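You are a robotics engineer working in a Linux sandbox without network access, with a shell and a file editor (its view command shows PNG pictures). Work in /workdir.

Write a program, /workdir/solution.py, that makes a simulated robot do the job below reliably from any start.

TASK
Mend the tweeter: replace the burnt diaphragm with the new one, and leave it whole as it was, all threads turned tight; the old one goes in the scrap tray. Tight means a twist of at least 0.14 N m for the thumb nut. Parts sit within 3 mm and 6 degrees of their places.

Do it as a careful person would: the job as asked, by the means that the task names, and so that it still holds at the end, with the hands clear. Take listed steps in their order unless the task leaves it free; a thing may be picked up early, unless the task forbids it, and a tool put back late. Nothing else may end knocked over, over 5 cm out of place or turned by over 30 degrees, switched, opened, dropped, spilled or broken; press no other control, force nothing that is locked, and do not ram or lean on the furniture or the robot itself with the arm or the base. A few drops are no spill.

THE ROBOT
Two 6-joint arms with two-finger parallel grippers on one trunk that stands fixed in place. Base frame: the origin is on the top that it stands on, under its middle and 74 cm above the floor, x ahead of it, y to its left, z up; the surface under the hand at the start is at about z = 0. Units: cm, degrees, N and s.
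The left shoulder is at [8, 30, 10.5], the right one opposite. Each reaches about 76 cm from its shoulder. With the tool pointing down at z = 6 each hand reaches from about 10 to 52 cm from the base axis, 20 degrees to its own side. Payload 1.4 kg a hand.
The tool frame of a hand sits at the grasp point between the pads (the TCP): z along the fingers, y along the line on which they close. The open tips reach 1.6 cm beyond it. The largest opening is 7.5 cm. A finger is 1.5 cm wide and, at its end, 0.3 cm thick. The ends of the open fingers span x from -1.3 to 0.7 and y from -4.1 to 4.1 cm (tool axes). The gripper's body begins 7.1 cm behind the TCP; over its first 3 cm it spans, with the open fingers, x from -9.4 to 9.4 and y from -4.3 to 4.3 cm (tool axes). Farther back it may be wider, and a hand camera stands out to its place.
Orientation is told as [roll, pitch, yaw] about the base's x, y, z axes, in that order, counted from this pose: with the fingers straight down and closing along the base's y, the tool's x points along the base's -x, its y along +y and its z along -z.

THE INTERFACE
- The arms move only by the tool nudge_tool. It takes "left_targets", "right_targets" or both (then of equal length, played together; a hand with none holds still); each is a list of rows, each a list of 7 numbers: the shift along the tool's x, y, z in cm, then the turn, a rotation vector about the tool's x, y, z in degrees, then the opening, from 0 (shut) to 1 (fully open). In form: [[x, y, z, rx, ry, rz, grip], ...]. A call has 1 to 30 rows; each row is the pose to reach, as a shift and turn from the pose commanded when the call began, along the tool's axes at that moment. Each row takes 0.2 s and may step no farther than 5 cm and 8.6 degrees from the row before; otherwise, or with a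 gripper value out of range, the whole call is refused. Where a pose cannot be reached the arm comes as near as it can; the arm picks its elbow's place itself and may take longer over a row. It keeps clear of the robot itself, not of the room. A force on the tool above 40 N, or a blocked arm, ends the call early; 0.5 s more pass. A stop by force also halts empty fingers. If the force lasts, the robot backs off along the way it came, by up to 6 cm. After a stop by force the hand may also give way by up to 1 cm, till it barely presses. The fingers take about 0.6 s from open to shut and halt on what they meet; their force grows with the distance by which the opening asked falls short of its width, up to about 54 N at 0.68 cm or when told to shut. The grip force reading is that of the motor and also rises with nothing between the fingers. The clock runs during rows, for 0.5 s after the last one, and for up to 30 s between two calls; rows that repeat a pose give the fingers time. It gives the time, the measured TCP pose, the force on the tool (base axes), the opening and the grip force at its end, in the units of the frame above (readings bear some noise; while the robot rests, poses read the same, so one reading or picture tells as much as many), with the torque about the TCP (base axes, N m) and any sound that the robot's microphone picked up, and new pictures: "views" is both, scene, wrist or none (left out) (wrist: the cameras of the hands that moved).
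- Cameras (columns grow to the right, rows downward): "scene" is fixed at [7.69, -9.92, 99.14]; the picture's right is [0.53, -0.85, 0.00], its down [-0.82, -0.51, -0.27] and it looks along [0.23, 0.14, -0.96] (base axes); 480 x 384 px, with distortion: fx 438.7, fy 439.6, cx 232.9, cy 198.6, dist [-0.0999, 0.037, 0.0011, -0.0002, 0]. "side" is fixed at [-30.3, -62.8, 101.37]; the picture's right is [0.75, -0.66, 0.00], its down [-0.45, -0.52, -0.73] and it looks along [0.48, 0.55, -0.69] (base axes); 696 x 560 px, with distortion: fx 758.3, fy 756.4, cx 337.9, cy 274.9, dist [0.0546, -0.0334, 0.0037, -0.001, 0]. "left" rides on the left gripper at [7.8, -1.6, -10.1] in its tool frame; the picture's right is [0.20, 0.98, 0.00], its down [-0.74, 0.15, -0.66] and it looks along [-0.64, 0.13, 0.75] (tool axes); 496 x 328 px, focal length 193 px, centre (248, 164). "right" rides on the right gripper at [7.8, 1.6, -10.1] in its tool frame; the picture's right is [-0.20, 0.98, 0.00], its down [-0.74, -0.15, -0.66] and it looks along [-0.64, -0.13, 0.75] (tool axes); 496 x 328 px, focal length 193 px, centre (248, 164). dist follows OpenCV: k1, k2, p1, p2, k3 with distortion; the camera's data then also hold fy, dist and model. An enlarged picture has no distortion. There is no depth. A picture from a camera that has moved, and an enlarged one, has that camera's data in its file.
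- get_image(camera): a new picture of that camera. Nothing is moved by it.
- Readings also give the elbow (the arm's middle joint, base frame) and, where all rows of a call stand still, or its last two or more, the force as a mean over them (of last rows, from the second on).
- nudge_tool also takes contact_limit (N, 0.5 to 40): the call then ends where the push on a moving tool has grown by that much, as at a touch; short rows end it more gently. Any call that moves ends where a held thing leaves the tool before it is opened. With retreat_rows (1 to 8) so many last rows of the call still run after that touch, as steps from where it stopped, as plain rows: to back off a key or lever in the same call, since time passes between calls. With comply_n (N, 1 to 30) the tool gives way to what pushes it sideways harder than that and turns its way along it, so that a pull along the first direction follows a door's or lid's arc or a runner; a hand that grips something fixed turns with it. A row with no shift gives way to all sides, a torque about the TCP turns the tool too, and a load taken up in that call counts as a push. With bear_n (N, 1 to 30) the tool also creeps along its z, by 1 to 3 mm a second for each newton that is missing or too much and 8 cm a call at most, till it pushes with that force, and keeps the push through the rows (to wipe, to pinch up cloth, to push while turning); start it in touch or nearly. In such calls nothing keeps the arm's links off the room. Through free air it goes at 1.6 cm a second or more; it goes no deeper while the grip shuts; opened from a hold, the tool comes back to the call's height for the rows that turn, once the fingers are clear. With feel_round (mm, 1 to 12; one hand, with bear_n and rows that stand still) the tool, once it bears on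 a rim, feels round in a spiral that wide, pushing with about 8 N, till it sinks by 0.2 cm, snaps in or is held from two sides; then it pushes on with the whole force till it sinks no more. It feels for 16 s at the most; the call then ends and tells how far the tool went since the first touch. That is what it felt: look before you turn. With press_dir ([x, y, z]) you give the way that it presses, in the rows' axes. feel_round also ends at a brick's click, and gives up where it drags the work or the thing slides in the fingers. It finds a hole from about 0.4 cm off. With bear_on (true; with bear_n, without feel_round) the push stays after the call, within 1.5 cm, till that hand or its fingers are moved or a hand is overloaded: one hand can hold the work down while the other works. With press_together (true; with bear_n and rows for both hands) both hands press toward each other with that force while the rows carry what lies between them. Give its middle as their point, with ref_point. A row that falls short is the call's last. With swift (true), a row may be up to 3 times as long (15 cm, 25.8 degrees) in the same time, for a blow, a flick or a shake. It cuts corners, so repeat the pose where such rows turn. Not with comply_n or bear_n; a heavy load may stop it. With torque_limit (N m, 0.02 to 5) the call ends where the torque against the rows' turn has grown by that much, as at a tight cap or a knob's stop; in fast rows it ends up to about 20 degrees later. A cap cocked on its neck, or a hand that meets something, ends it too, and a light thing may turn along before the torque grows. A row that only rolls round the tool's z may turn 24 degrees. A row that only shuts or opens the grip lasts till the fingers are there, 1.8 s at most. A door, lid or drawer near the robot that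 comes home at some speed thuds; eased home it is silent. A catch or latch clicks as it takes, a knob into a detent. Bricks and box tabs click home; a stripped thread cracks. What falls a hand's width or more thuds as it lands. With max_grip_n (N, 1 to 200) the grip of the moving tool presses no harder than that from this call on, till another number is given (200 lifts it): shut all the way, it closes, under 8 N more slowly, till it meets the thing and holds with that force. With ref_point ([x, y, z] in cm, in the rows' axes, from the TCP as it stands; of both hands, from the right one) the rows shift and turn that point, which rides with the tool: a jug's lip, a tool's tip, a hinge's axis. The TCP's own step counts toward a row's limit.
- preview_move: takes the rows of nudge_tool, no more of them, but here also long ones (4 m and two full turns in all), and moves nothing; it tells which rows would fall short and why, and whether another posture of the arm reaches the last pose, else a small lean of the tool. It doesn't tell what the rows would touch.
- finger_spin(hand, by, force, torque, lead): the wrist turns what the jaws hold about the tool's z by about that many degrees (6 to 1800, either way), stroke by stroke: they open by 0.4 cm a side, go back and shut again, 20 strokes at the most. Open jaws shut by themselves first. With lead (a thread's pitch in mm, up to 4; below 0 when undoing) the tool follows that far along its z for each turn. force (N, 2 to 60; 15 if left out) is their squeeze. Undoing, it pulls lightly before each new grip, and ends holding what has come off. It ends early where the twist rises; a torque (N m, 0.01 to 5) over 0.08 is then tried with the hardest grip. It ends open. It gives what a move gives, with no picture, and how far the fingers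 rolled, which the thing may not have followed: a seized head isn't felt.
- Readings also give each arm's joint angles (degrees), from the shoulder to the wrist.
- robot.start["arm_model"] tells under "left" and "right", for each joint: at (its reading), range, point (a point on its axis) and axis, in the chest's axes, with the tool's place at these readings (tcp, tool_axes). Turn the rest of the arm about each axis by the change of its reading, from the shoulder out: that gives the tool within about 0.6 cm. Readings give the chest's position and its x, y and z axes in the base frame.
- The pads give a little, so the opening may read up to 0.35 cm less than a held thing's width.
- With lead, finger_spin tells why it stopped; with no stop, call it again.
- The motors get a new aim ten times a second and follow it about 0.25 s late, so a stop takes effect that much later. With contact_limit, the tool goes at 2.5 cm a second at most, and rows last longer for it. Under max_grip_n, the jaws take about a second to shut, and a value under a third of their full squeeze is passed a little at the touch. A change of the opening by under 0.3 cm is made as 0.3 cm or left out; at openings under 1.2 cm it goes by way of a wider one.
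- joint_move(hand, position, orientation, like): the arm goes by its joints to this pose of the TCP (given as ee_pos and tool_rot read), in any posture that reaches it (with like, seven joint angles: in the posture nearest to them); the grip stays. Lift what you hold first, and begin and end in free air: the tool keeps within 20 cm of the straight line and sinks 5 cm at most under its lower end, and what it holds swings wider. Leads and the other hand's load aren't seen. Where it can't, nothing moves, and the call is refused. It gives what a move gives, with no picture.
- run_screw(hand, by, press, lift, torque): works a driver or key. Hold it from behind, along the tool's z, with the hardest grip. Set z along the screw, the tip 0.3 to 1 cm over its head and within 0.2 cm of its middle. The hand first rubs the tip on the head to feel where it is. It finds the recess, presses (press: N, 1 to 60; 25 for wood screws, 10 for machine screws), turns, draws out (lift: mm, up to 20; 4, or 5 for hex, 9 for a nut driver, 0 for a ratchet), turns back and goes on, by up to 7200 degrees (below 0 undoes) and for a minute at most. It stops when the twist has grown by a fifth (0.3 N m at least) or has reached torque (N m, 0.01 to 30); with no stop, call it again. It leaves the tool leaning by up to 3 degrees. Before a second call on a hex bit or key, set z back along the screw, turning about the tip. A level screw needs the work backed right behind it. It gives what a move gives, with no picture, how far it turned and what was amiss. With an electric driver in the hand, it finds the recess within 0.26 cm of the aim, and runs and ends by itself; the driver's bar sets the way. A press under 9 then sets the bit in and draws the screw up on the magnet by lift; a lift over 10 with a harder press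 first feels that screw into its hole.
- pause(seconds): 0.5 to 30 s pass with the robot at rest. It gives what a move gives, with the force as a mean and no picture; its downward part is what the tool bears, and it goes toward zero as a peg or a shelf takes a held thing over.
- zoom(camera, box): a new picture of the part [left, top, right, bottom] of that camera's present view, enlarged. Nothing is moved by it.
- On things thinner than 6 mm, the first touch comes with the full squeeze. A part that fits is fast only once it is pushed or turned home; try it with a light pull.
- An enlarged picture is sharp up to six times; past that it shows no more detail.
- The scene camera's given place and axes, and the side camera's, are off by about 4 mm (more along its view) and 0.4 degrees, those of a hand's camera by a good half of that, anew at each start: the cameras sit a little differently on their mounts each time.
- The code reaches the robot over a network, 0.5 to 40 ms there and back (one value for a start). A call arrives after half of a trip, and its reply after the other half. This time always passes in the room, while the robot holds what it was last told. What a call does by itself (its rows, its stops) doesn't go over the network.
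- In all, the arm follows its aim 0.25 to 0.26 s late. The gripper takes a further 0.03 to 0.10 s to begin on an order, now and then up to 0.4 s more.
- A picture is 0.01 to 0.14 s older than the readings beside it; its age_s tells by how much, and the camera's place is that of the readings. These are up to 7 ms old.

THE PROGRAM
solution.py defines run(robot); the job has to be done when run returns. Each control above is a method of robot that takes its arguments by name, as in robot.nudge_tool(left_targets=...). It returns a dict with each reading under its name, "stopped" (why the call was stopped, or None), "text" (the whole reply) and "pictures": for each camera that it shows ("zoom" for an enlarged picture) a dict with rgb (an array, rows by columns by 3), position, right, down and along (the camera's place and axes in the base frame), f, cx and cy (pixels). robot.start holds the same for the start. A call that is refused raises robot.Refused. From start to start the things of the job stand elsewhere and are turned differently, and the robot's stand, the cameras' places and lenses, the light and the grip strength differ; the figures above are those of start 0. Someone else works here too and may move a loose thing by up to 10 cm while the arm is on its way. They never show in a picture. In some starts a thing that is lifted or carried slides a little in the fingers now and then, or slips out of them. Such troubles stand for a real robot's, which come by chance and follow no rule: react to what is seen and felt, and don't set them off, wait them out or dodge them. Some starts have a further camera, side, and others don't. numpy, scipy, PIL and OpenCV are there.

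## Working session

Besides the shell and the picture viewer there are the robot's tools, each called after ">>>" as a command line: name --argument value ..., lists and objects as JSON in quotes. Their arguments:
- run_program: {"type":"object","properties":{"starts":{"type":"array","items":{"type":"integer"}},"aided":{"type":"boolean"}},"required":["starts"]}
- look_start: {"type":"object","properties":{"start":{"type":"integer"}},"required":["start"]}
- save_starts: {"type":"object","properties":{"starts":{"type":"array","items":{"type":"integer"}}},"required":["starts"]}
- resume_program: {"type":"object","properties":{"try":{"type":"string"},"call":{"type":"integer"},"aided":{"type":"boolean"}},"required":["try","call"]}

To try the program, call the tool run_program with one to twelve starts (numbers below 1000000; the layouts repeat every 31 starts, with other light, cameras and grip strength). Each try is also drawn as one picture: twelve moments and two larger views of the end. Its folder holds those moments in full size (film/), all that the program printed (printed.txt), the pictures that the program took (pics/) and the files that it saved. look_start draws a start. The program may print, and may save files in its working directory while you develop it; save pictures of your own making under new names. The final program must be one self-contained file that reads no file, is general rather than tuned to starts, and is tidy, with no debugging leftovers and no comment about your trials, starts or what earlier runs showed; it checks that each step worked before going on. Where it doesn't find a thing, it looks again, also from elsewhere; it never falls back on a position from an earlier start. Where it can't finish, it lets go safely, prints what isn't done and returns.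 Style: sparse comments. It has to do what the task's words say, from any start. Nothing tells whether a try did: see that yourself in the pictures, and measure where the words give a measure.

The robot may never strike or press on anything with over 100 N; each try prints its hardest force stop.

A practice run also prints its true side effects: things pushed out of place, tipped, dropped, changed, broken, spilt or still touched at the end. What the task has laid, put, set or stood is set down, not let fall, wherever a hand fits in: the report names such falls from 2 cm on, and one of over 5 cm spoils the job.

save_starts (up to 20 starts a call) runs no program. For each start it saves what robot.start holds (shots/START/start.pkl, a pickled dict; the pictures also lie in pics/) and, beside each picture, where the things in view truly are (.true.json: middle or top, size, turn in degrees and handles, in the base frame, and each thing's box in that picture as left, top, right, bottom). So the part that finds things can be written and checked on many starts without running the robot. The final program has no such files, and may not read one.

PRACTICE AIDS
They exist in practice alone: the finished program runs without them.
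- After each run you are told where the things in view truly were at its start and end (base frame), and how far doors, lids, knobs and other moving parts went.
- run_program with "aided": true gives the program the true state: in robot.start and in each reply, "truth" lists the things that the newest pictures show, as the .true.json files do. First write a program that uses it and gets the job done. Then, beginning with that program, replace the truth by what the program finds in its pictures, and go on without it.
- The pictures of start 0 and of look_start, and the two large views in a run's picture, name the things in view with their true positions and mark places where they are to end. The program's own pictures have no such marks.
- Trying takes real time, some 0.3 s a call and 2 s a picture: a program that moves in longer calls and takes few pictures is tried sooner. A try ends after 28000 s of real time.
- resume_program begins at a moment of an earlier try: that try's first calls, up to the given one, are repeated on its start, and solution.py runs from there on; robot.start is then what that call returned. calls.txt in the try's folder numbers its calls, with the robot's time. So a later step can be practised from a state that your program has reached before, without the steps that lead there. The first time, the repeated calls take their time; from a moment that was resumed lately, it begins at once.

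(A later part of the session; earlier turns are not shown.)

```bash
cd /workdir && sed -n 900,1370p solution.py
```

```text
        T, track = self.standing(pose(R=downward(0, lean)) @ self.held, BOARD_Z), []
        for step in range(int(tilt_of(T) / 5)):
            track.append(pose(apply(T @ inv(self.held), PADS), downward(0, lean - step)) @ pose(-PADS))
            foot = min(apply(T, self.points), key=lambda point: point[2])
            T = pose(foot, turn([0, -5, 0])) @ pose(-foot) @ T
        return [moved(G, -T[:3, 3] * [1, 1, 0]) for G in track[:-7]]


def thumb_nut(k):
    return Part(f'thumb nut {k + 1}', NUT, BRASS, STUDS[k] + [0, 0, BOSS_Z], width=1.8, spread=3.2, force=30,
                tips=0.36, grip=0.95, depth=0.6, patch=(0, 0.8, 1.3), tilts=(58, 90, 180), least_lean=-10)


def diaphragm(name):
    return Part(name, DIAPHRAGM, RED, (0, 0, PLATE_Z), width=5.6, spread=6.9, force=20,
                tips=0.15, grip=0.6, depth=0.6, patch=(2, 3, 3.3), tilts=(22, 55), least_lean=20)


def back_cover():
    ears = [pose(R=turn([0, 0, angle])) @ pose((4.85, 0, 3.6), turn([180, 0, 0])) for angle in (0, 120, 240)]
    return Part('back cover', COVER, BLUE, (0, 0, PLATE_Z), width=3.0, spread=4.8, force=45,
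                tips=2.5, grip=3.15, depth=3.3, patch=(0, 3.6, 4.8), tilts=(22, 75), least_lean=-30,
                spins=(0, 40, -40), ears=ears)


# ---------------------------------------------------------------- the bench

class Bench:
    """What is known of the things on the bench, and the ways between them."""

    def __init__(self, robot):
        self.rig = Rig(robot)
        self.arms = [Arm(self.rig, side) for side in MOUNTS]
        self.cameras = [FixedCamera(self.rig, name, self.arms) for name in self.rig.lenses if name not in MOUNTS]
        self.old, self.new = diaphragm('burnt diaphragm'), diaphragm('new diaphragm')
        self.new.lose(None)
        self.cover, self.nuts = back_cover(), [thumb_nut(k) for k in range(3)]
        self.parts = [self.old, self.new, self.cover, *self.nuts]
        self.tweeter, self.located, self.tray = pose(), False, None
        self.bare, self.far_edge = np.zeros(GRID.shape[:2], bool), np.inf
        self.fixtures = drum(8, 0, 20, IRON) + [drum(7, 0, 22, IRON, 0, (*arm.chain.foot, 0))[0] for arm in self.arms]
        self.active = self.main = self.arms[0]
        self.scrapped = self.inspected = False

    def home(self, part):
        return self.tweeter @ part.seat

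    def on_tweeter(self, part):
        return part.pose is not None and apply(part.pose, part.points)[:, 2].max() > PLATE_Z

    def in_tray(self, part, margin=1.5):
        if part.pose is None or self.tray is None:
            return False
        x, y, z = apply(inv(self.tray) @ part.pose, part.pivot)
        return bool((np.abs([x, y]) < TRAY / 2 - margin).all() and z < TRAY_RIM)

    def nearest(self, point):
        return sorted(self.arms, key=lambda arm: length(arm.chain.foot - point[:2]))

    def shape(self):
        """The tweeter with the parts that are on it."""
        shape = MAGNET + SEAT + POSTS
        for part in self.parts:
            if part.mounted:
                shape = shape + lifted(part.shape, (inv(self.tweeter) @ part.pose)[:3, 3])
        return shape

    def obstacles(self, skip=None):
        things = [(self.fixtures, pose()), (MAGNET + POSTS, self.tweeter), (TRAY_WALLS, self.tray)]
        things += [(part.shape, part.pose) for part in self.parts if part is not skip]
        if self.cover.pose is None and self.cover.held is None:
            things.append((drum(6, 0, 13.8, BLUE), self.tweeter))
        return np.vstack([placed(shape, T) for shape, T in things if T is not None])

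    def room(self, gap, load=None, skip=None, level=-np.inf):
        """A function that tells the hand's clearance. The fingers may come near what is below level."""
        drums, cloud = self.obstacles(skip), hand_points(gap)
        high = drums[drums[:, 4] > level]
        if load is not None:
            cloud = np.r_[apply(load.held, load.points), cloud]

        def clearance(T, floor=BOARD_Z):
            points = apply(T, cloud)
            body = points[-len(BODY):]
            behind_board = (self.far_edge + 0.8 + 0.55 * points[:, 2] - points[:, 0]).min()
            lowest = (body if level > -np.inf else points)[:, 2].min()
            return min(distance(points, high), distance(body, drums), lowest - floor, behind_board)
        return clearance

    def travel(self, arm, goal):
        path = route(arm, goal, self.room(arm.gap, arm.load), 2.5 if arm.load else 3.5)
        if path is None:
            raise Trouble('there is no free way for the hand')
        for k in range(0, len(path) - 1, 28):
            if arm.follow(path[k:k + 29]):
                raise Trouble('the hand was stopped on its way')

    def aloft(self, arm, bearing, radius, z):
        """Take the hand to this place around the arm's foot; bearing counts outward."""
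        bearing = bearing * np.sign(arm.chain.foot[1])
        place = np.r_[arm.chain.foot, z] + turn([0, 0, bearing]) @ [radius, 0, 0]
        goal = within_reach(arm, pose(place, downward(bearing, 15)))
        if length(between(arm.pose, goal)[:3]) > 4:
            self.travel(arm, goal)

    def retire(self, arm):
        self.aloft(arm, 60, 32, 15)

    def wake(self, arm):
        if arm is not self.active:
            self.retire(self.active)
            self.active = arm

    def face(self, arm, point, aside=0):
        """Bring the hand's camera near this point, if it can get there."""
        room = self.room(arm.gap, arm.load)
        for far, lean in ((far, lean) for far in (8.5, 11, 14) for lean in range(10, 61, 5)):
            R = downward(arm.bearing(point) + aside, lean)
            T = pose(point - far * R[:, 2], R)
            if arm.slack(T) > 4 and room(T) > 3.5:
                self.wake(arm)
                self.travel(arm, T)
                return True
        return False


class Eyes(Bench):
    """Finding things and measuring where they are."""

    def surveys(self):
        """Cameras that overlook the bench: the fixed ones, then each hand's from several places."""
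        for arm in self.arms:
            self.retire(arm)
        yield self.cameras
        for arm in sorted(self.arms, key=lambda arm: arm is not self.active):
            for bearing in (-50, -20, 10):
                self.wake(arm)
                self.aloft(arm, bearing, 22, 20)
                yield [arm]
            for aside in (70, -70) if self.located else ():
                if self.face(arm, apply(self.tweeter, [0, 0, 9]), aside):
                    yield [arm]

    def candidates(self, material, heights, radii, least, near=None, hidden=()):
        """Camera and place of each patch that may be the thing. heights: on the board, then on the tweeter."""
        tried = []
        for eyes in self.surveys():
            found = []
            for eye in eyes:
                view = eye.look()
                for view in [view] if near is None or eye in self.arms else [view, eye.look(around(near, 13, 4))]:
                    for shape, T in hidden:
                        view.hide_shape(shape, T, 0.5 if eye in self.arms else 0.9)
                    found += [(contrast, point, eye) for z in heights
                              for contrast, point in view.patches(material, z, radii, least)
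                              if point[0] < self.far_edge + 2.5
                              and (z == heights[0] or length(point[:2] - self.tweeter[:2, 3]) < 7)]
            before = len(tried)
            for _, point, eye in sorted(found, key=lambda patch: -patch[0]):
                if len(tried) < before + 4 and sum(length(point - other) < 2 for other in tried) < 2:
                    tried.append(point)
                    yield eye, point

    def find_tweeter(self):
        radius, z, reach = (3.6, 9.0, 2.5) if self.cover.mounted else (5.2, PLATE_Z, 0)
        for eye, point in self.candidates(BLUE, [z], (0, radius, radius + 1.2), 0.12):
            view = eye.look(around(point, 8, 3))
            guesses = [upright(point * [1, 1, 0], heading_of(self.tweeter) + yaw) for yaw in (0, 30, 60, -30)]
            T, share = view.match(self.shape(), guesses, BLUE, reach, [1, 1, 0.05, 0.2, 0.2, 15], (0, 0, 8), 1.0)
            if share > 0.5:
                break
        else:
            raise Trouble('the tweeter is nowhere to be seen')
        T = upright(T[:3, 3] * [1, 1, 0], heading_of(T))
        for part in self.parts:
            if part.mounted:
                part.pose = T @ inv(self.tweeter) @ part.pose
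        self.tweeter, self.located, self.main = T, True, self.nearest(T[:3, 3])[0]
        self.bare[:] = False
        for eye in self.cameras:
            self.map_board(eye)

    def map_board(self, eye):
        """Add what this camera shows of the bare board around the tweeter."""
        view = eye.look()
        view.hide_shape(self.shape(), self.tweeter)
        beside = np.abs(np.linalg.norm(GRID - self.tweeter[:2, 3], axis=2) - 10) < 3
        bare = cv2.morphologyEx(np.uint8(view.like(beside)[0]), cv2.MORPH_OPEN, np.ones((5, 5))) | self.bare
        regions = cv2.connectedComponents(bare)[1]
        self.bare = regions == 1 + np.bincount(regions[beside], minlength=2)[1:].argmax()
        if self.bare.sum() * CELL ** 2 > 300:
            self.far_edge = max(np.percentile(GRID[self.bare][:, 0], 99.5), self.tweeter[0, 3] + 9)

    def rule_out(self, point, radius, cells=True):
        self.bare &= ~(cells & (np.linalg.norm(GRID - point[:2], axis=2) < radius))

    def is_bare(self, arm, point, radius):
        """Look whether the board is still bare around this point."""
        view = arm.look()
        view.hide_shape(self.shape(), self.tweeter)
        alike, shown = view.like(self.bare)
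        near = np.linalg.norm(GRID - point[:2], axis=2) < radius
        covered = cv2.morphologyEx(np.uint8(self.bare & shown & ~alike), cv2.MORPH_OPEN, np.ones((3, 3))) > 0
        if (covered & near).sum() * CELL ** 2 < 0.8:
            return True
        self.rule_out(point, radius + 4, covered)
        return False

    def see_tray(self, eye, guesses):
        """Look for the tray near these poses."""
        view = eye.look()
        if self.old.pose is not None:
            view.hide_shape(self.old.shape, self.old.pose)
        T, _, share = max((view.fill(TRAY_BOX, T, BRASS) for T in guesses), key=lambda result: result[1])
        self.tray = T if share > 0.6 else None
        return self.tray is not None

    def find_tray(self):
        for eye, point in self.candidates(BRASS, [BOARD_Z + 1.7], (0, 5, 8), 0.1):
            if self.see_tray(eye, [upright([*point[:2], BOARD_Z], yaw) for yaw in (0, 45, 90, 135)]):
                return
        raise Trouble('the scrap tray is nowhere to be seen')

    def whereabouts(self, part, hidden):
        """Places where a lost part may lie."""
        middle = part.pivot[2] - part.points[:, 2].min()
        near = None if part.last is None else np.r_[part.last[:2, 3], BOARD_Z + middle]
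        if near is not None and length(near[:2] - self.home(part)[:2, 3]) < 1.5:
            yield apply(self.home(part), part.pivot)
        elif near is not None and part.last[2, 3] < LOOSE_Z:
            yield near
        heights = [BOARD_Z + middle, PLATE_Z + middle]
        for _, point in self.candidates(part.material, heights, part.patch, 0.05, near, hidden):
            yield point

    def find(self, part):
        """Look for a loose part, and tell it from other things by a close picture."""
        alike = [other for other in self.parts if other.pose is not None and other.material == part.material]
        hidden = [(other.shape, other.pose) for other in alike]
        hidden += [(TRAY_WALLS + drum(6, 0, 1, BRASS), self.tray)] * (part in self.nuts)

        def is_other(point):
            return any(length(point - apply(other.pose, other.pivot)) < 1.4 * part.radius for other in alike)

        for k, point in enumerate(self.whereabouts(part, hidden)):
            ways = product(self.nearest(point), np.roll([0, 55, -55], k + part.misses))
            if is_other(point) or not any(self.face(arm, point, aside) for arm, aside in ways):
                continue
            view = self.active.look(around(point, part.radius + 2.5))
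            for shape, T in hidden:
                view.hide_shape(shape, T, 0.15)
            T, share = view.search(part.shape, part.attitudes(point), part.material, part.pivot)
            if share > 0.55 and not is_other(apply(T, part.pivot)):
                part.pose = self.examine(self.active, part, T, 0.5, either_side=part in (self.cover, self.new))
            if part.pose is not None:
                break
        else:
            raise Trouble(f'the {part.name} is nowhere to be seen')
        off = inv(self.home(part)) @ part.pose
        if part in self.nuts and length(off[:2, 3]) < 0.5 and abs(off[2, 3]) < 1.2 and tilt_of(off) < 20:
            part.pose, part.mounted = raised(self.home(part), np.clip(off[2, 3], 0, THREAD)), True
        elif length(part.pose[:2, 3] - self.tray[:2, 3]) < 10:
            self.see_tray(self.active, [self.tray])

    def sight(self, arm, wide=False):
        """Correct the arm's pose by a picture of the tweeter."""
        shape, middle = self.shape(), (0, 0, 8)
        view = arm.look(around(apply(self.tweeter, middle), 8.5 if wide else 6.3, 2))
        for part in self.parts:
            if self.on_tweeter(part) and not part.mounted:
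                view.hide_shape(part.shape, part.pose)
        T = inv(view.pose) @ self.tweeter
        if wide:
            T = view.slide(shape, T, BLUE, 3.5, middle) if self.cover.mounted else T
            T, share = view.fit(shape, T, [2, 2, 2, 6, 6, 6], (30, 24, 20, 16, 12, 9, 7, 4, 3), middle)
        else:
            spread = np.array([0.3, 0.3, 0.3, 1, 1, 1]) / (3 if arm.load else 1)
            T, share = view.fit(shape, T, spread, (12, 8, 5, 3), middle)
        true = self.tweeter @ inv(T) @ inv(arm.mount)
        if share > 0.55:
            arm.learn(true)
        return share > 0.55

    def register(self, arm):
        if not self.sight(arm):
            self.located = False
            for arm in self.arms:
                arm.sightings = []
            raise Trouble('the tweeter is not where it was')

    def calibrate(self, arm):
        for aside in (0, 40, -40):
            if (self.face(arm, apply(self.tweeter, [0, 0, 9]), aside) and arm.find_fingertips()
                    and self.sight(arm, wide=True) and self.sight(arm)):
                return self.map_board(arm)
        arm.sightings, self.located = [], False
        raise Trouble(f'the {arm.side} hand does not see the tweeter')

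    def examine(self, arm, part, T, reach=1.0, either_side=False):
        """The pose of a part that stands near T, or None."""
        middle, eye = apply(T, part.pivot), arm.eye[:3, 3]
        view = arm.look(around(middle, part.radius + reach))
        in_front = [row for row in self.obstacles(part)[len(self.fixtures):]
                    if middle[2] - 0.1 < row[4] < STUD_Z + 1
                    and length(row[[0, 1, 4]] - eye) < length(middle - eye) - 0.5]
        view.hide_shape(in_front, pose())
        seen, share = view.match(part.shape, [T], part.material, reach, [0.5, 0.5, 0.5, 4, 4, 5], part.pivot)
        if share < 0.55:
            return None
        if either_side and view.shows_inside(part.shape, seen @ part.flip, part.material):
            seen = seen @ part.flip
        if tilt_of(seen) < (9 if part in self.nuts else 3):
            return upright(apply(seen, part.pivot) - part.pivot, heading_of(seen))
        return seen

    def in_hand(self, arm):
        """Correct the held part's place in the hand."""
        part = arm.load
        for reach, spread in ((0, [0.15, 0.15, 0.15, 3, 3, 3]), (0.8, [0.5, 0.5, 0.5, 12, 12, 12])):
            T = arm.pose @ part.held
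            view = arm.look(around(apply(T, part.pivot), part.radius + 0.2 + reach, 0.7), at_load=True)
            seen, share = view.match(part.shape, [T], part.material, reach, spread, part.pivot, 0.25 + reach / 4)
            if share > 0.6:
                part.held = inv(arm.pose) @ seen
                return True
        return False


# ---------------------------------------------------------------- handling

ROLLS = np.arange(-90, 91, 7.5)
STANDOFF = 4.5


class Hands(Eyes):
    """Taking parts up, carrying them and setting them down."""

    def merits(self, arm, part, T, yaws, lean=None):
        """How well the hand is placed at each yaw on the part standing at T."""
        lowest, fingers = apply(T, part.points)[:, 2].min(), hand_points(part.spread)
        room = self.room(part.spread, skip=part, level=lowest + 0.25 if toppled(T) else T[2, 3] + part.tips - 0.05)
        loose = part.held is None
        rise = part.depth + 1 if T[2, 3] > PLATE_Z - 1 else 2.5
        favourite = (0, 60, -60)[part.misses % 3]
        middle, others = apply(T, part.pivot), np.array([row for row in self.obstacles(part) if row[2] > 0.35])
        span = np.linspace([0, -part.spread / 2, TIP], [0, part.spread / 2, TIP], 12)
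        merits = np.full(len(yaws), -np.inf)
        for k, yaw in enumerate(yaws):
            G = part.grasp(T, yaw, lean)
            if loose and (0.15 < abs(G[:3, 1] @ T[:3, 2]) < 0.98 or apply(G, fingers)[:, 2].min() < lowest + 0.05
                          or distance(apply(G, span), others) < -0.1):
                continue
            slack = arm.slack(G)
            slack = min(slack, arm.slack(raised(G, rise)) + 1) if slack > 2.5 else slack
            clear = min(room(raised(G, h)) for h in (0, 1.5, 3)) if slack > 2.5 else 0
            if clear > 0.25 and (G[2, 0] < 0 or distance(arm.wrist(G), others) > 4):
                roll = wrap(yaw - arm.bearing(G[:3, 3]))
                merits[k] = 4 * np.sqrt(min(clear, 2.0)) + 0.15 * min(slack, 8) - abs(roll - favourite) / 60
                merits[k] -= tilt_of(righted(inv(G) @ T)) / 6 if loose and toppled(T) else 0
                for height in (0, STANDOFF) if T is part.pose and not part.mounted else ():
                    sightline = np.linspace(middle, (raised(G, height) @ arm.mount)[:3, 3], 25)[2:]
                    merits[k] -= 2 * np.clip(0.6 - distance(sightline, others), 0, 1)
        return merits

    def plan(self, part, goal=None):
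        """Arm, lean and yaw with which the part is best taken up and brought to the goal; None if with none."""
        plans = []
        for arm in self.arms:
            yaws = arm.bearing(part.pose[:3, 3]) + ROLLS
            for lean in part.leans():
                merits = self.merits(arm, part, part.pose, yaws, lean)
                if goal is not None and merits.max() > -np.inf:
                    if part is self.cover:
                        merits += self.merits(arm, part, goal, yaws + heading_of(goal) - heading_of(part.pose), lean)
                    else:
                        ahead = arm.bearing(goal[:3, 3])
                        beyond = moved(goal, turn([0, 0, ahead]) @ [1.2 * (part is self.old), 0, 0])
                        merits += self.merits(arm, part, goal, ahead + ROLLS, lean).max()
                        merits -= 3 * (arm.slack(part.grasp(beyond, ahead, lean)) < 2.5)
                merit = merits.max() - (lean / (40 if toppled(part.pose) else 18)) ** 2
                if upturned(part.pose):
                    merit += 20 * (part is self.new and arm is self.main) - (part is self.cover) * lean / 4
                plans.append((merit + (arm is self.main) + (arm is self.active) / 2, arm, lean, yaws[merits.argmax()]))
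        best = max(plans, key=lambda plan: plan[0])
        return best[1:] if best[0] > -np.inf else None

    def poise(self, arm, T):
        """T, turned as it suits the hand that holds the part, and the merit of that."""
        yaws = arm.bearing(T[:3, 3]) + ROLLS
        merits = self.merits(arm, arm.load, T, yaws)
        return arm.load.poised(T, yaws[merits.argmax()]), merits.max()

    def hover(self, arm, G, height=STANDOFF):
        above = within_reach(arm, raised(G, height))
        if above is None:
            raise Trouble('the hand cannot reach there')
        self.travel(arm, above)

    def confirm(self, arm, part, reach=1.0, strict=True):
        """Measure the part's place again; how far off it was."""
        if part.mounted:
            self.register(arm)
            return 0.0
        before, seen = part.pose, self.examine(arm, part, part.pose, reach)
        if seen is not None:
            part.pose = seen
        elif strict:
            part.misses += 1
            part.lose(before)
            raise Trouble(f'the {part.name} is not where it was')
        return max(length(between(before, part.pose)[:2]), 2 * length(before[:3, 2] - part.pose[:3, 2]))

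    def pushes(self, part):
        """Arm, first pose and way of each push of the shut fingers that frees the part, the best first."""
        middle, lowest = apply(part.pose, part.pivot), apply(part.pose, part.points)[:, 2].min()
        drums, room = self.obstacles(part), self.room(0, skip=part, level=0)
        ways = {heading: turn([0, 0, heading]) @ [1, 0, 0] for heading in range(0, 360, 15)}
        for heading in sorted(ways, key=lambda heading: -distance((middle + 4 * ways[heading])[None], drums)):
            way = ways[heading] * (part.radius + 4)
            for arm, lean, side, aside in product(self.nearest(middle), (10, -5, 25, -15), (90, -90), (0, 0.5, -0.5)):
                R = downward(heading + side, lean)
                tip = np.r_[middle[:2], lowest + 0.6] + turn([0, 0, heading]) @ [-part.radius - 1, aside, 0]
                G = pose(tip - TIP * R[:, 2], R)
                poses = [moved(G, way * share) for share in np.linspace(0, 1, 6)]
                if all(room(T) > 0.15 for T in [*poses, raised(G, 3)]) and all(arm.slack(T) > 3 for T in poses):
                    yield arm, G, way

    def dislodge(self, part):
        """Push a part on the board that is too cramped to be taken."""
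        arm, G, way = next(self.pushes(part), [None] * 3)
        if arm is None or self.on_tweeter(part):
            return
        self.wake(arm)
        arm.fingers(0, max_grip_n=10)
        self.hover(arm, G)
        self.sight(arm)
        arm.settle(G, 0.15, 1.0, pace=1)
        arm.shift(way, 0.5, contact_limit=10)
        arm.shift(-way / length(way) / 2)
        part.lose(moved(part.pose, way * 0.7))

    def draw_in(self, part):
        """Drag a part from the tray's wall to its middle, with the shut fingers on top of it."""
        top = np.r_[apply(part.pose, part.pivot)[:2], apply(part.pose, part.points)[:, 2].max()]
        arm, way = self.nearest(top)[0], (self.tray[:3, 3] - top) * [1, 1, 0]
        G = pose(top, downward(arm.bearing(top), 20)) @ pose((0, 0, -TIP))
        part.misses += 1
        self.wake(arm)
        arm.fingers(0, max_grip_n=10)
        self.hover(arm, G)
        arm.settle(raised(G, 0.4), 0.2, 1.5)
        arm.press(2, 8)
        arm.shift(way, 0.5, contact_limit=10)
        arm.rise(2.5, 1.3)
        arm.fingers(part.spread)
        part.lose(moved(part.pose, way))

    def take(self, part, goal=None):
        """Close a hand on the part and lift it; that hand's arm."""
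        for _ in range(3):
            plan = self.plan(part, goal) or self.plan(part)
            if plan is None:
                self.dislodge(part)
                raise Trouble(f'no hand could take the {part.name} where it lay')
            arm, lean, yaw = plan
            self.wake(arm)
            arm.fingers(part.spread)
            self.hover(arm, part.grasp(part.pose, yaw, lean))
            if self.confirm(arm, part, 2.2) < 0.7:
                break
        arm.settle(raised(part.grasp(part.pose, yaw, lean), 1.5), 0.25, 0.8, pace=1.5)
```

```bash
cd /workdir && sed -n 1370,1830p solution.py
```

```text
        arm.settle(raised(part.grasp(part.pose, yaw, lean), 1.5), 0.25, 0.8, pace=1.5)
        self.confirm(arm, part)
        for _ in range(2):
            arm.settle(part.grasp(part.pose, yaw, lean), 0.1, 0.7, pace=1)
            if self.confirm(arm, part, strict=False) < 0.2:
                break
        arm.fingers(0, max_grip_n=part.force)
        self.expect_grip(arm, part)
        rise = part.depth + 1 if self.on_tweeter(part) else 1.5
        self.lift(arm, part, inv(arm.pose) @ part.pose, rise)
        return arm

    def expect_grip(self, arm, part):
        if abs(arm.gap - part.width) > (part.width / 2 if toppled(part.pose) else 0.45):
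            part.misses += 1
            part.lose(part.pose)
            arm.fingers(max(part.spread, arm.gap + 0.5))
            raise Trouble(f'the fingers missed the {part.name}')

    def lift(self, arm, part, held, rise):
        arm.load, part.held, part.pose = part, held, None
        part.mounted, part.tightened = False, 0
        arm.grip = arm.gap
        arm.rise(rise, 0.6)
        self.in_hand(arm)

    def let_go(self, arm, T):
        part, arm.load = arm.load, None
        part.pose, part.held = T, None
        arm.fingers(part.spread)
        arm.rise(2.5, 1.3)

    def set_down(self, arm, T):
        part = arm.load
        self.in_hand(arm)
        arm.settle(raised(T @ inv(part.held), 0.9), 0.2, 1.0)
        for force in (3, 4, 5):
            before = arm.pose[2, 3]
            arm.press(force, 8)
            if force > 3 and before - arm.pose[2, 3] < 0.15:
                break
        above = (arm.pose @ part.held)[2, 3] - T[2, 3]
        if above > 0.75:
            self.rule_out(T[:3, 3], part.radius)
            raise Trouble(f'something lies under the {part.name}')
        self.let_go(arm, raised(T, above))
        if tilt_of(T) > 5:
            part.lose(T)
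        else:
            self.confirm(arm, part)

    def spots(self, arm, part, drums, near):
        """Places on the bare board for the part: first those with room to spare, nearest first."""
        clear = cv2.distanceTransform(np.uint8(self.bare), cv2.DIST_L2, 5)[::5, ::5] * CELL
        wanted = max(part.radius + 0.5, 3)
        places, cramped = GRID[::5, ::5][clear > 0.72 * wanted], clear[clear > 0.72 * wanted] < wanted
        for k in np.argsort(np.linalg.norm(places - near[:2], axis=1) + 15 * cramped):
            place = np.r_[places[k], 0]
            if (distance(place[None], drums) > part.radius + (1 if part is self.cover else 2.5)
                    and length(places[k] - arm.chain.foot) < 55):
                yield place

    def cover_spot(self, near):
        """An obstacle that keeps room on the board for the cover."""
        arm, cover = self.main, self.cover
        for place in self.spots(arm, cover, self.obstacles(), near):
            T = cover.standing(pose(place), BOARD_Z)
            if self.merits(arm, cover, T, arm.bearing(place) + ROLLS[::3], 10).max() > 5:
                return [[*place[:2], cover.radius + 0.5, 0, LOOSE_Z]]
        return []

    def spot(self, arm):
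        """Where the held part is best put aside."""
        part, drums, middle = arm.load, self.obstacles(), self.tweeter[:3, 3]
        inward = turn([0, 0, arm.bearing(middle)]) @ [-1, 0, 0]
        if self.cover.mounted and not self.new.mounted:
            drums = np.vstack([drums, *self.cover_spot(middle + 8 * inward)])
        attitude = part.standing(righted(part.held), BOARD_Z)
        best = None, -np.inf
        for k, place in enumerate(self.spots(arm, part, drums, (arm.pose @ part.held)[:3, 3] + 2 * inward)):
            best = max(best, self.poise(arm, moved(attitude, place)), key=lambda option: option[1])
            if best[1] > 6 - k / 20:
                break
        if best[0] is None:
            raise Trouble(f'there is no room to put the {part.name} down')
        return best[0]

    def park(self, arm):
        """Put the held part down on the board."""
        for _ in range(5):
            T = self.spot(arm)
            self.hover(arm, T @ inv(arm.load.held))
            if self.is_bare(arm, T[:3, 3], max(arm.load.radius, 2.2)):
                return self.set_down(arm, T)
        raise Trouble(f'no bare place is seen for the {arm.load.name}')

    def rolls(self, arm):
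        """Each place at which the held part can be rolled over, with the hand's poses for it."""
        part = arm.load
        empty, laden = self.room(arm.gap), self.room(arm.gap, part)
        tracks = [part.rolling(lean) for lean in (60, 50, 40)]
        handy = np.r_[arm.chain.foot, 0] + turn([0, 0, arm.bearing(arm.pose[:3, 3])]) @ [32, 0, 0]
        for place in self.spots(arm, part, self.obstacles(), handy):
            for track, roll in product(tracks, (0, 30, -30, 60, -60, 90, -90)):
                path = [upright(place, arm.bearing(place) + roll) @ G for G in track]
                if laden(path[0], 0) > 0.5 and all(empty(G) > 1.2 and arm.slack(G) > 3 for G in path[::-4]):
                    yield place, path

    def overturn(self, arm):
        """Stand the held part on its edge and roll it over between the fingers."""
        part = arm.load
        place, path = next(self.rolls(arm), [None] * 2)
        if path is None:
            raise Trouble(f'there is no room to turn the {part.name} over')
        self.hover(arm, path[0], 2.5)
        arm.settle(raised(path[0], 0.7), 0.2, 1.0)
        arm.press(4, 10)
        arm.fingers(0, max_grip_n=6)
        arm.follow([raised(path[0], 0.3), *path], contact_limit=15)
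        self.let_go(arm, None)
        part.lose(upright(place, heading_of(self.tweeter)))

    def tippings(self, arm, middle):
        """Each lean and way of the hand that take the held diaphragm's middle round the tweeter's edge."""
        empty, laden = self.room(arm.gap), self.room(arm.gap, arm.load)
        arc = [[5.6, 0, PLATE_Z] + turn([0, angle, 0]) @ [2.35, 0, 0.45] for angle in range(0, 73, 8)]
        for lean, heading, side in product((20, 15), (60, 45, 75, 30, 90), (1, -1)):
            frame = self.tweeter @ upright([0, 0, 0], side * heading)
            path = [frame @ pose(point, downward(0, lean)) @ pose(-middle) for point in [arc[0] + [0, 0, 1.5], *arc]]
            if laden(path[0]) > 0.3 and all(empty(G) > 0.3 and arm.slack(G) > 3 for G in path[::-1]):
                yield lean, path

    def tip_over(self, arm):
        """Turn the held diaphragm between the fingers by resting its rim on the tweeter's edge."""
        part = arm.load
        middle = apply(part.held, [0, 0, 0.45])
        lean, path = next(self.tippings(arm, middle), [None] * 2)
        part.misses += 1
        if path is None:
            raise Trouble(f'there is no room to turn the {part.name} over')
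        self.hover(arm, path[0], 2)
        self.register(arm)
        arm.settle(path[0], 0.1, 1.0)
        arm.fingers(0, max_grip_n=8)
        arm.follow([*path, path[-1]], contact_limit=15)
        arm.fingers(0, max_grip_n=part.force)
        arm.rise(5, 1.0)
        for angle in (60, 30, 0, -30, -60, 60):
            part.held = pose(middle, turn([0, lean + angle, 0])) @ pose((0, 0, -0.45))
            if self.in_hand(arm):
                break

    def height(self, arm, T):
        """How far the held part is above T, by fresh pictures."""
        self.sight(arm)
        self.in_hand(arm)
        return (arm.pose @ arm.load.held)[2, 3] - T[2, 3]

    def enter(self, arm, T):
        """Slide the held part straight down into its seat T."""
        part = arm.load
        for attempt in range(4):
            for within in (0.2, 0.06):
                arm.settle(raised(T @ inv(part.held), part.depth + 0.25 + 2 * within), within, 6 * within)
                self.height(arm, T)
            arm.settle(raised(T @ inv(part.held), part.depth + 0.25), 0.05, 0.4, 6)
            arm.shift([0, 0, -0.8], pace=0.2)
            sunk = part.depth - self.height(arm, T)
            if sunk < 0.3 and attempt:
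                arm.press(6, 3, feel_round=3)
                sunk = part.depth - self.height(arm, T)
            if sunk > 0.3:
                break
            arm.shift([0, 0, 1.0])
        else:
            part.misses += 1
            raise Trouble(f'the {part.name} does not enter its seat')
        for height in np.arange(part.depth - 1.3, 0.2, -0.85):
            arm.settle(raised(T @ inv(part.held), height), 0.3, 2, tries=1, pace=0.5)
        for force in (4, 8):
            arm.press(force, 6)
            height = self.height(arm, T)
            if height < 0.2:
                return
        raise Trouble(f'the {part.name} does not go home')

    def sits(self, arm, part, play=0.0):
        """Look whether the part is in its seat, or at most this much above it."""
        T = part.pose
        self.register(arm)
        seen = self.examine(arm, part, T)
        if seen is None:
            return False
        off = inv(self.home(part)) @ seen
        return length(off[:2, 3]) < 0.25 and off[2, 3] < 0.22 + play and tilt_of(off) < 4 + 12 * play


# ---------------------------------------------------------------- the job

SNUG, TIGHT = 0.15, 0.25  # N m
LIGHT_GRIP, HARD_GRIP = 22, 45


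class Job(Hands):
    """The steps of the repair, each chosen by the state of the bench."""

    def sweep(self, arm, nut):
        """Lean, least yaw and greatest yaw of the longest strokes on this nut."""
        top = raised(self.home(nut), 1.7)
        ahead, best = arm.bearing(top[:3, 3]), None
        for lean in (10, 7, 13, 4, 16, 20, 24):
            ends = []
            for sign in (-1, 1):
                rolls = sign * np.arange(0, 113, 7)
                reached = np.cumprod([arm.slack(nut.grasp(top, ahead + roll, lean)) > 3.5 for roll in rolls]).sum()
                ends.append(ahead + sign * 7 * (reached - 1))
            if ends[1] - ends[0] > (best[2] - best[1] + 15 if best else 50):
                best = lean, *ends
            if best and best[2] - best[1] > 200:
                break
        if best is None:
            raise Trouble(f'the hand cannot turn the {nut.name}')
        return best

    def arc(self, nut, lean, start, end, above=0.0, rise=0.0, step=20):
        shares = np.linspace(0, 1, int(abs(end - start) / step) + 2)
        return [nut.grasp(raised(nut.pose, above + rise * u), start + (end - start) * u, lean) for u in shares]

    def straddle(self, arm, nut, lean, yaws):
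        """Bring the open fingers over the nut, with a look at each of these yaws."""
        self.wake(arm)
        arm.fingers(nut.spread)
        self.hover(arm, nut.grasp(nut.pose, yaws[0], lean), 2.5)
        self.register(arm)
        arm.settle(nut.grasp(raised(nut.pose, 1.2), yaws[0], lean), 0.2, 1.5, 2)
        for start, end in zip(yaws, yaws[1:]):
            arm.follow(self.arc(nut, lean, start, end, 1.2), swift=True)
            self.register(arm)

    def swing_back(self, arm, nut, lean, yaw):
        """Open the fingers and roll them round the nut to this yaw."""
        ahead = arm.bearing(nut.pose[:3, 3])
        path = self.arc(nut, lean, ahead + wrap(yaw_of(arm.pose) - ahead), yaw)
        above = raised(path[0], arm.pose[2, 3] - path[0][2, 3])
        arm.follow([above, above, *path], [nut.spread], swift=True)

    def unscrew(self, nut):
        arm = self.main
        lean, low, high = self.sweep(arm, nut)
        self.straddle(arm, nut, lean, (high, (low + high) / 2, low))
        rise = PITCH * (high - low) / 360
        for stroke in range(int(3600 / (high - low))):
            arm.settle(nut.grasp(nut.pose, low, lean), 0.17, 1.5, pace=1)
            path = self.arc(nut, lean, low, high, rise=rise)
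            squeeze = nut.force if stroke else HARD_GRIP
            arm.follow([path[0], *path, raised(path[-1], 0.5)], [0], swift=True, max_grip_n=squeeze)
            self.expect_grip(arm, nut)
            nut.pose = raised(nut.pose, min(rise, self.home(nut)[2, 3] + THREAD - nut.pose[2, 3]))
            pulled = 0.5
            if arm.pose[2, 3] - path[-1][2, 3] > 0.27:
                arm.shift([0, 0, 0.6])
                self.expect_grip(arm, nut)
                pulled += 0.6
                if arm.pose[2, 3] - path[-1][2, 3] > 0.75:
                    return self.lift(arm, nut, inv(path[-1]) @ nut.pose, 0.3)
            path = self.arc(nut, lean, high, low)
            arm.follow([raised(path[0], pulled), path[0], *path], [0, nut.spread], swift=True)
        raise Trouble(f'the {nut.name} does not come off')

    def screw_down(self, nut, running):
        """Quick strokes while the nut runs, then a slow one to the full twist."""
        arm = self.main
        lean, low, high = self.sweep(arm, nut)
        self.straddle(arm, nut, lean, ((low + high) / 2, high))
        for _ in range(int(3600 / (high - low)) + 4):
            arm.settle(nut.grasp(nut.pose, high, lean), 0.17, 1.5, pace=1)
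            if running:
                drop = min(PITCH * (high - low) / 360, nut.pose[2, 3] - self.home(nut)[2, 3])
                path = self.arc(nut, lean, high, low, -0.1, -drop)
                path[:1] = [raised(path[0], 0.1)] * 2
                stopped = arm.follow(path, [0], swift=True, torque_limit=SNUG, max_grip_n=LIGHT_GRIP)
                nut.pose = raised(nut.pose, -drop)
            else:
                arm.fingers(0, max_grip_n=HARD_GRIP)
                stopped = arm.follow(self.arc(nut, lean, high, max(low, high - 75), step=3), torque_limit=TIGHT)
            self.expect_grip(arm, nut)
            self.swing_back(arm, nut, lean, high)
            resisted = 'torque' in (stopped or '')
            if resisted and not running:
                arm.rise(1.5, 1.5)
                return True
            running = not resisted
        arm.rise(1.5, 1.5)
        return False

    def tighten(self, nut):
        firm = self.screw_down(nut, running=not nut.tightened)
        nut.pose = self.home(nut)
        if not (firm and self.sits(self.main, nut)):
            self.unscrew(nut)
            raise Trouble(f'the {nut.name} did not run down true')
        nut.tightened += 1

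    def put_aside(self, part):
        if part in self.nuts and part.mounted:
            self.unscrew(part)
        elif part is self.cover and upturned(part.pose):
            return self.overturn(self.take(part))
        elif part is self.new and upturned(part.pose):
            self.tip_over(self.take(part))
        else:
            self.take(part)
        self.park(self.active)

    def scrap(self):
        old = self.old
        rest = old.standing(pose(), TRAY_FLOOR)
        if self.in_tray(old) and old.misses > 3:
            self.scrapped = True
            return
        if self.in_tray(old) and not (self.in_tray(old, 4) and self.plan(old)):
            return self.draw_in(old)
        arm = self.take(old, self.tray @ rest)
        for _ in range(4):
            before = self.tray
            T, merit = self.poise(arm, self.tray @ rest)
            if merit == -np.inf:
                raise Trouble('the hand cannot reach into the scrap tray')
            self.hover(arm, T @ inv(old.held), 6)
            if not self.see_tray(arm, [self.tray]):
                raise Trouble('the scrap tray is not where it was')
            if length(between(before, self.tray)[:2]) < 0.8:
                self.set_down(arm, self.poise(arm, self.tray @ rest)[0])
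                self.scrapped = self.in_tray(old)
                return
        raise Trouble('the scrap tray is not seen clearly')

    def inspect(self):
        """Look whether the tray still stands where the burnt diaphragm was put into it."""
        before = self.tray
        self.find_tray()
        if length(between(before, self.tray)[:2]) > 2:
            self.old.lose(self.tray @ inv(before) @ self.old.pose)
            self.find(self.old)
            self.scrapped = self.in_tray(self.old)
        self.inspected = self.scrapped

    def fit(self, part):
        play = THREAD if part in self.nuts else 0.0
        T = raised(self.home(part), play)
        arm = self.take(part, T)
        if part is self.cover:
            merit = self.merits(arm, part, T, [yaw_of(T @ inv(part.held))])[0]
        else:
            T, merit = self.poise(arm, T)
        if merit == -np.inf:
            raise Trouble(f'the hand cannot bring the {part.name} to its seat')
        self.hover(arm, T @ inv(part.held))
        self.register(arm)
        self.in_hand(arm)
        self.enter(arm, T)
        self.let_go(arm, T)
        part.mounted = True
        if not self.sits(arm, part, play):
            part.lose(T)
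            raise Trouble(f'the {part.name} is not in its seat')

    def advance(self):
        """Make sure of where things are, then take the next step."""
        missing = [part for part in self.parts if part.pose is None]
        blind = [arm for arm in self.arms if not arm.sightings]
        if not self.located:
            self.find_tweeter()
        elif self.tray is None and not blind:
            self.find_tray()
        elif self.active.load:
            self.park(self.active)
        elif blind:
            self.calibrate(min(blind, key=lambda arm: arm is self.main))
        elif missing:
            self.find(missing[0])
        else:
            self.repair()

    def repair(self):
        strays = [part for part in (self.cover, self.new, *self.nuts)
                  if not part.mounted and (self.on_tweeter(part) or toppled(part.pose))]
        free = next((part for part in strays if self.plan(part)), None)
        nuts = sorted(self.nuts, key=lambda nut: length(self.home(nut)[:2, 3] - self.main.chain.foot))
        outermost = next((part for part in (*nuts, self.cover) if part.mounted), None)
        nut = min(self.nuts, key=lambda nut: (nut.tightened, not nut.mounted))
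        if free:
            self.put_aside(free)
        elif outermost and (not self.new.mounted or any(map(self.on_tweeter, strays))):
            self.put_aside(outermost)
        elif not self.scrapped:
            self.scrap()
        elif not self.new.mounted:
            self.fit(self.new)
        elif not self.cover.mounted:
            self.fit(self.cover)
        elif not nut.mounted:
            self.fit(nut)
        elif nut.tightened < 2:
            self.tighten(nut)
        else:
            self.inspect()

    def back_off(self):
        arm = self.active
        if arm.load is None and arm.opening == 0:
            arm.fingers(min(OPEN, arm.gap + 1.4))
        if arm.pose[2, 3] < 14:
            arm.rise(arm.load.depth + 1 if arm.load else 2.5, 0.8)

    def release(self):
        """Put down what is still held: on a bare place, or else on what is below it."""
        arm = self.active
        if arm.load and not attempt(self.park, arm) and arm.load:
            for _ in range(2):
                arm.press(3, 30)
            self.let_go(arm, arm.pose @ arm.load.held)

    def left_undone(self):
        checks = [('the burnt diaphragm is not in the scrap tray', self.scrapped)]
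        checks += [(f'the {part.name} is not in place', part.mounted) for part in (self.new, self.cover)]
        checks += [(f'the {nut.name} is not tight', nut.tightened) for nut in self.nuts]
        return [text for text, holds in checks if not holds]


def attempt(step, *args):
    try:
        step(*args)
    except Trouble as trouble:
        print(trouble)
        return False
    return True


def run(robot):
    job = Job(robot)
    for arm in job.arms:
        attempt(arm.find_fingertips)
    troubles = 0
    for _ in range(100):
        if not attempt(job.advance):
            troubles += 1
            attempt(job.back_off)
        if job.inspected or troubles > 12:
            break
    attempt(job.release)
    for arm in job.arms:
        attempt(job.retire, arm)
    undone = job.left_undone()
    print('Not done: ' + '; '.join(undone) if undone else 'The tweeter is mended.')
```

```bash
cd /workdir && cat exp/guard.py; grep -l Traceback runs/0{2[6-9],3*,4*}*/{log.txt,printed.txt} 2>/dev/null | head; ./mk.sh; timeout 560 python mock.py 0 7 2>&1 | tail -8; rm -f s[0-9][0-9][0-9]_*.jpg s[0-9][0-9][0-9]_*.pkl log.txt cp_s_*.pkl; ./final.sh; awk 'length>120' solution.py | wc -l
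```

```text
_run=run
def run(robot):
    try: _run(robot)
    except Exception as e:
        import traceback; log('R CRASH',traceback.format_exc()); print('CRASH',repr(e)[:80])
0 The tweeter is mended.;    short 0 t 406 cpu 23 l10 r10 l10 l10 l10 l10 r10 ['[ -6.45 -11.5    1.2 ]'] [['-112.00', '77.00']]
7 The tweeter is mended.;    short 0 t 381 cpu 21 l10 r10 l10 l10 l10 l10 l10 ['[-5.2  12.25  1.2 ]'] [['-84.00', '84.00']]
1825 lines
unused top []
unused methods []
unused attrs set()
0
```

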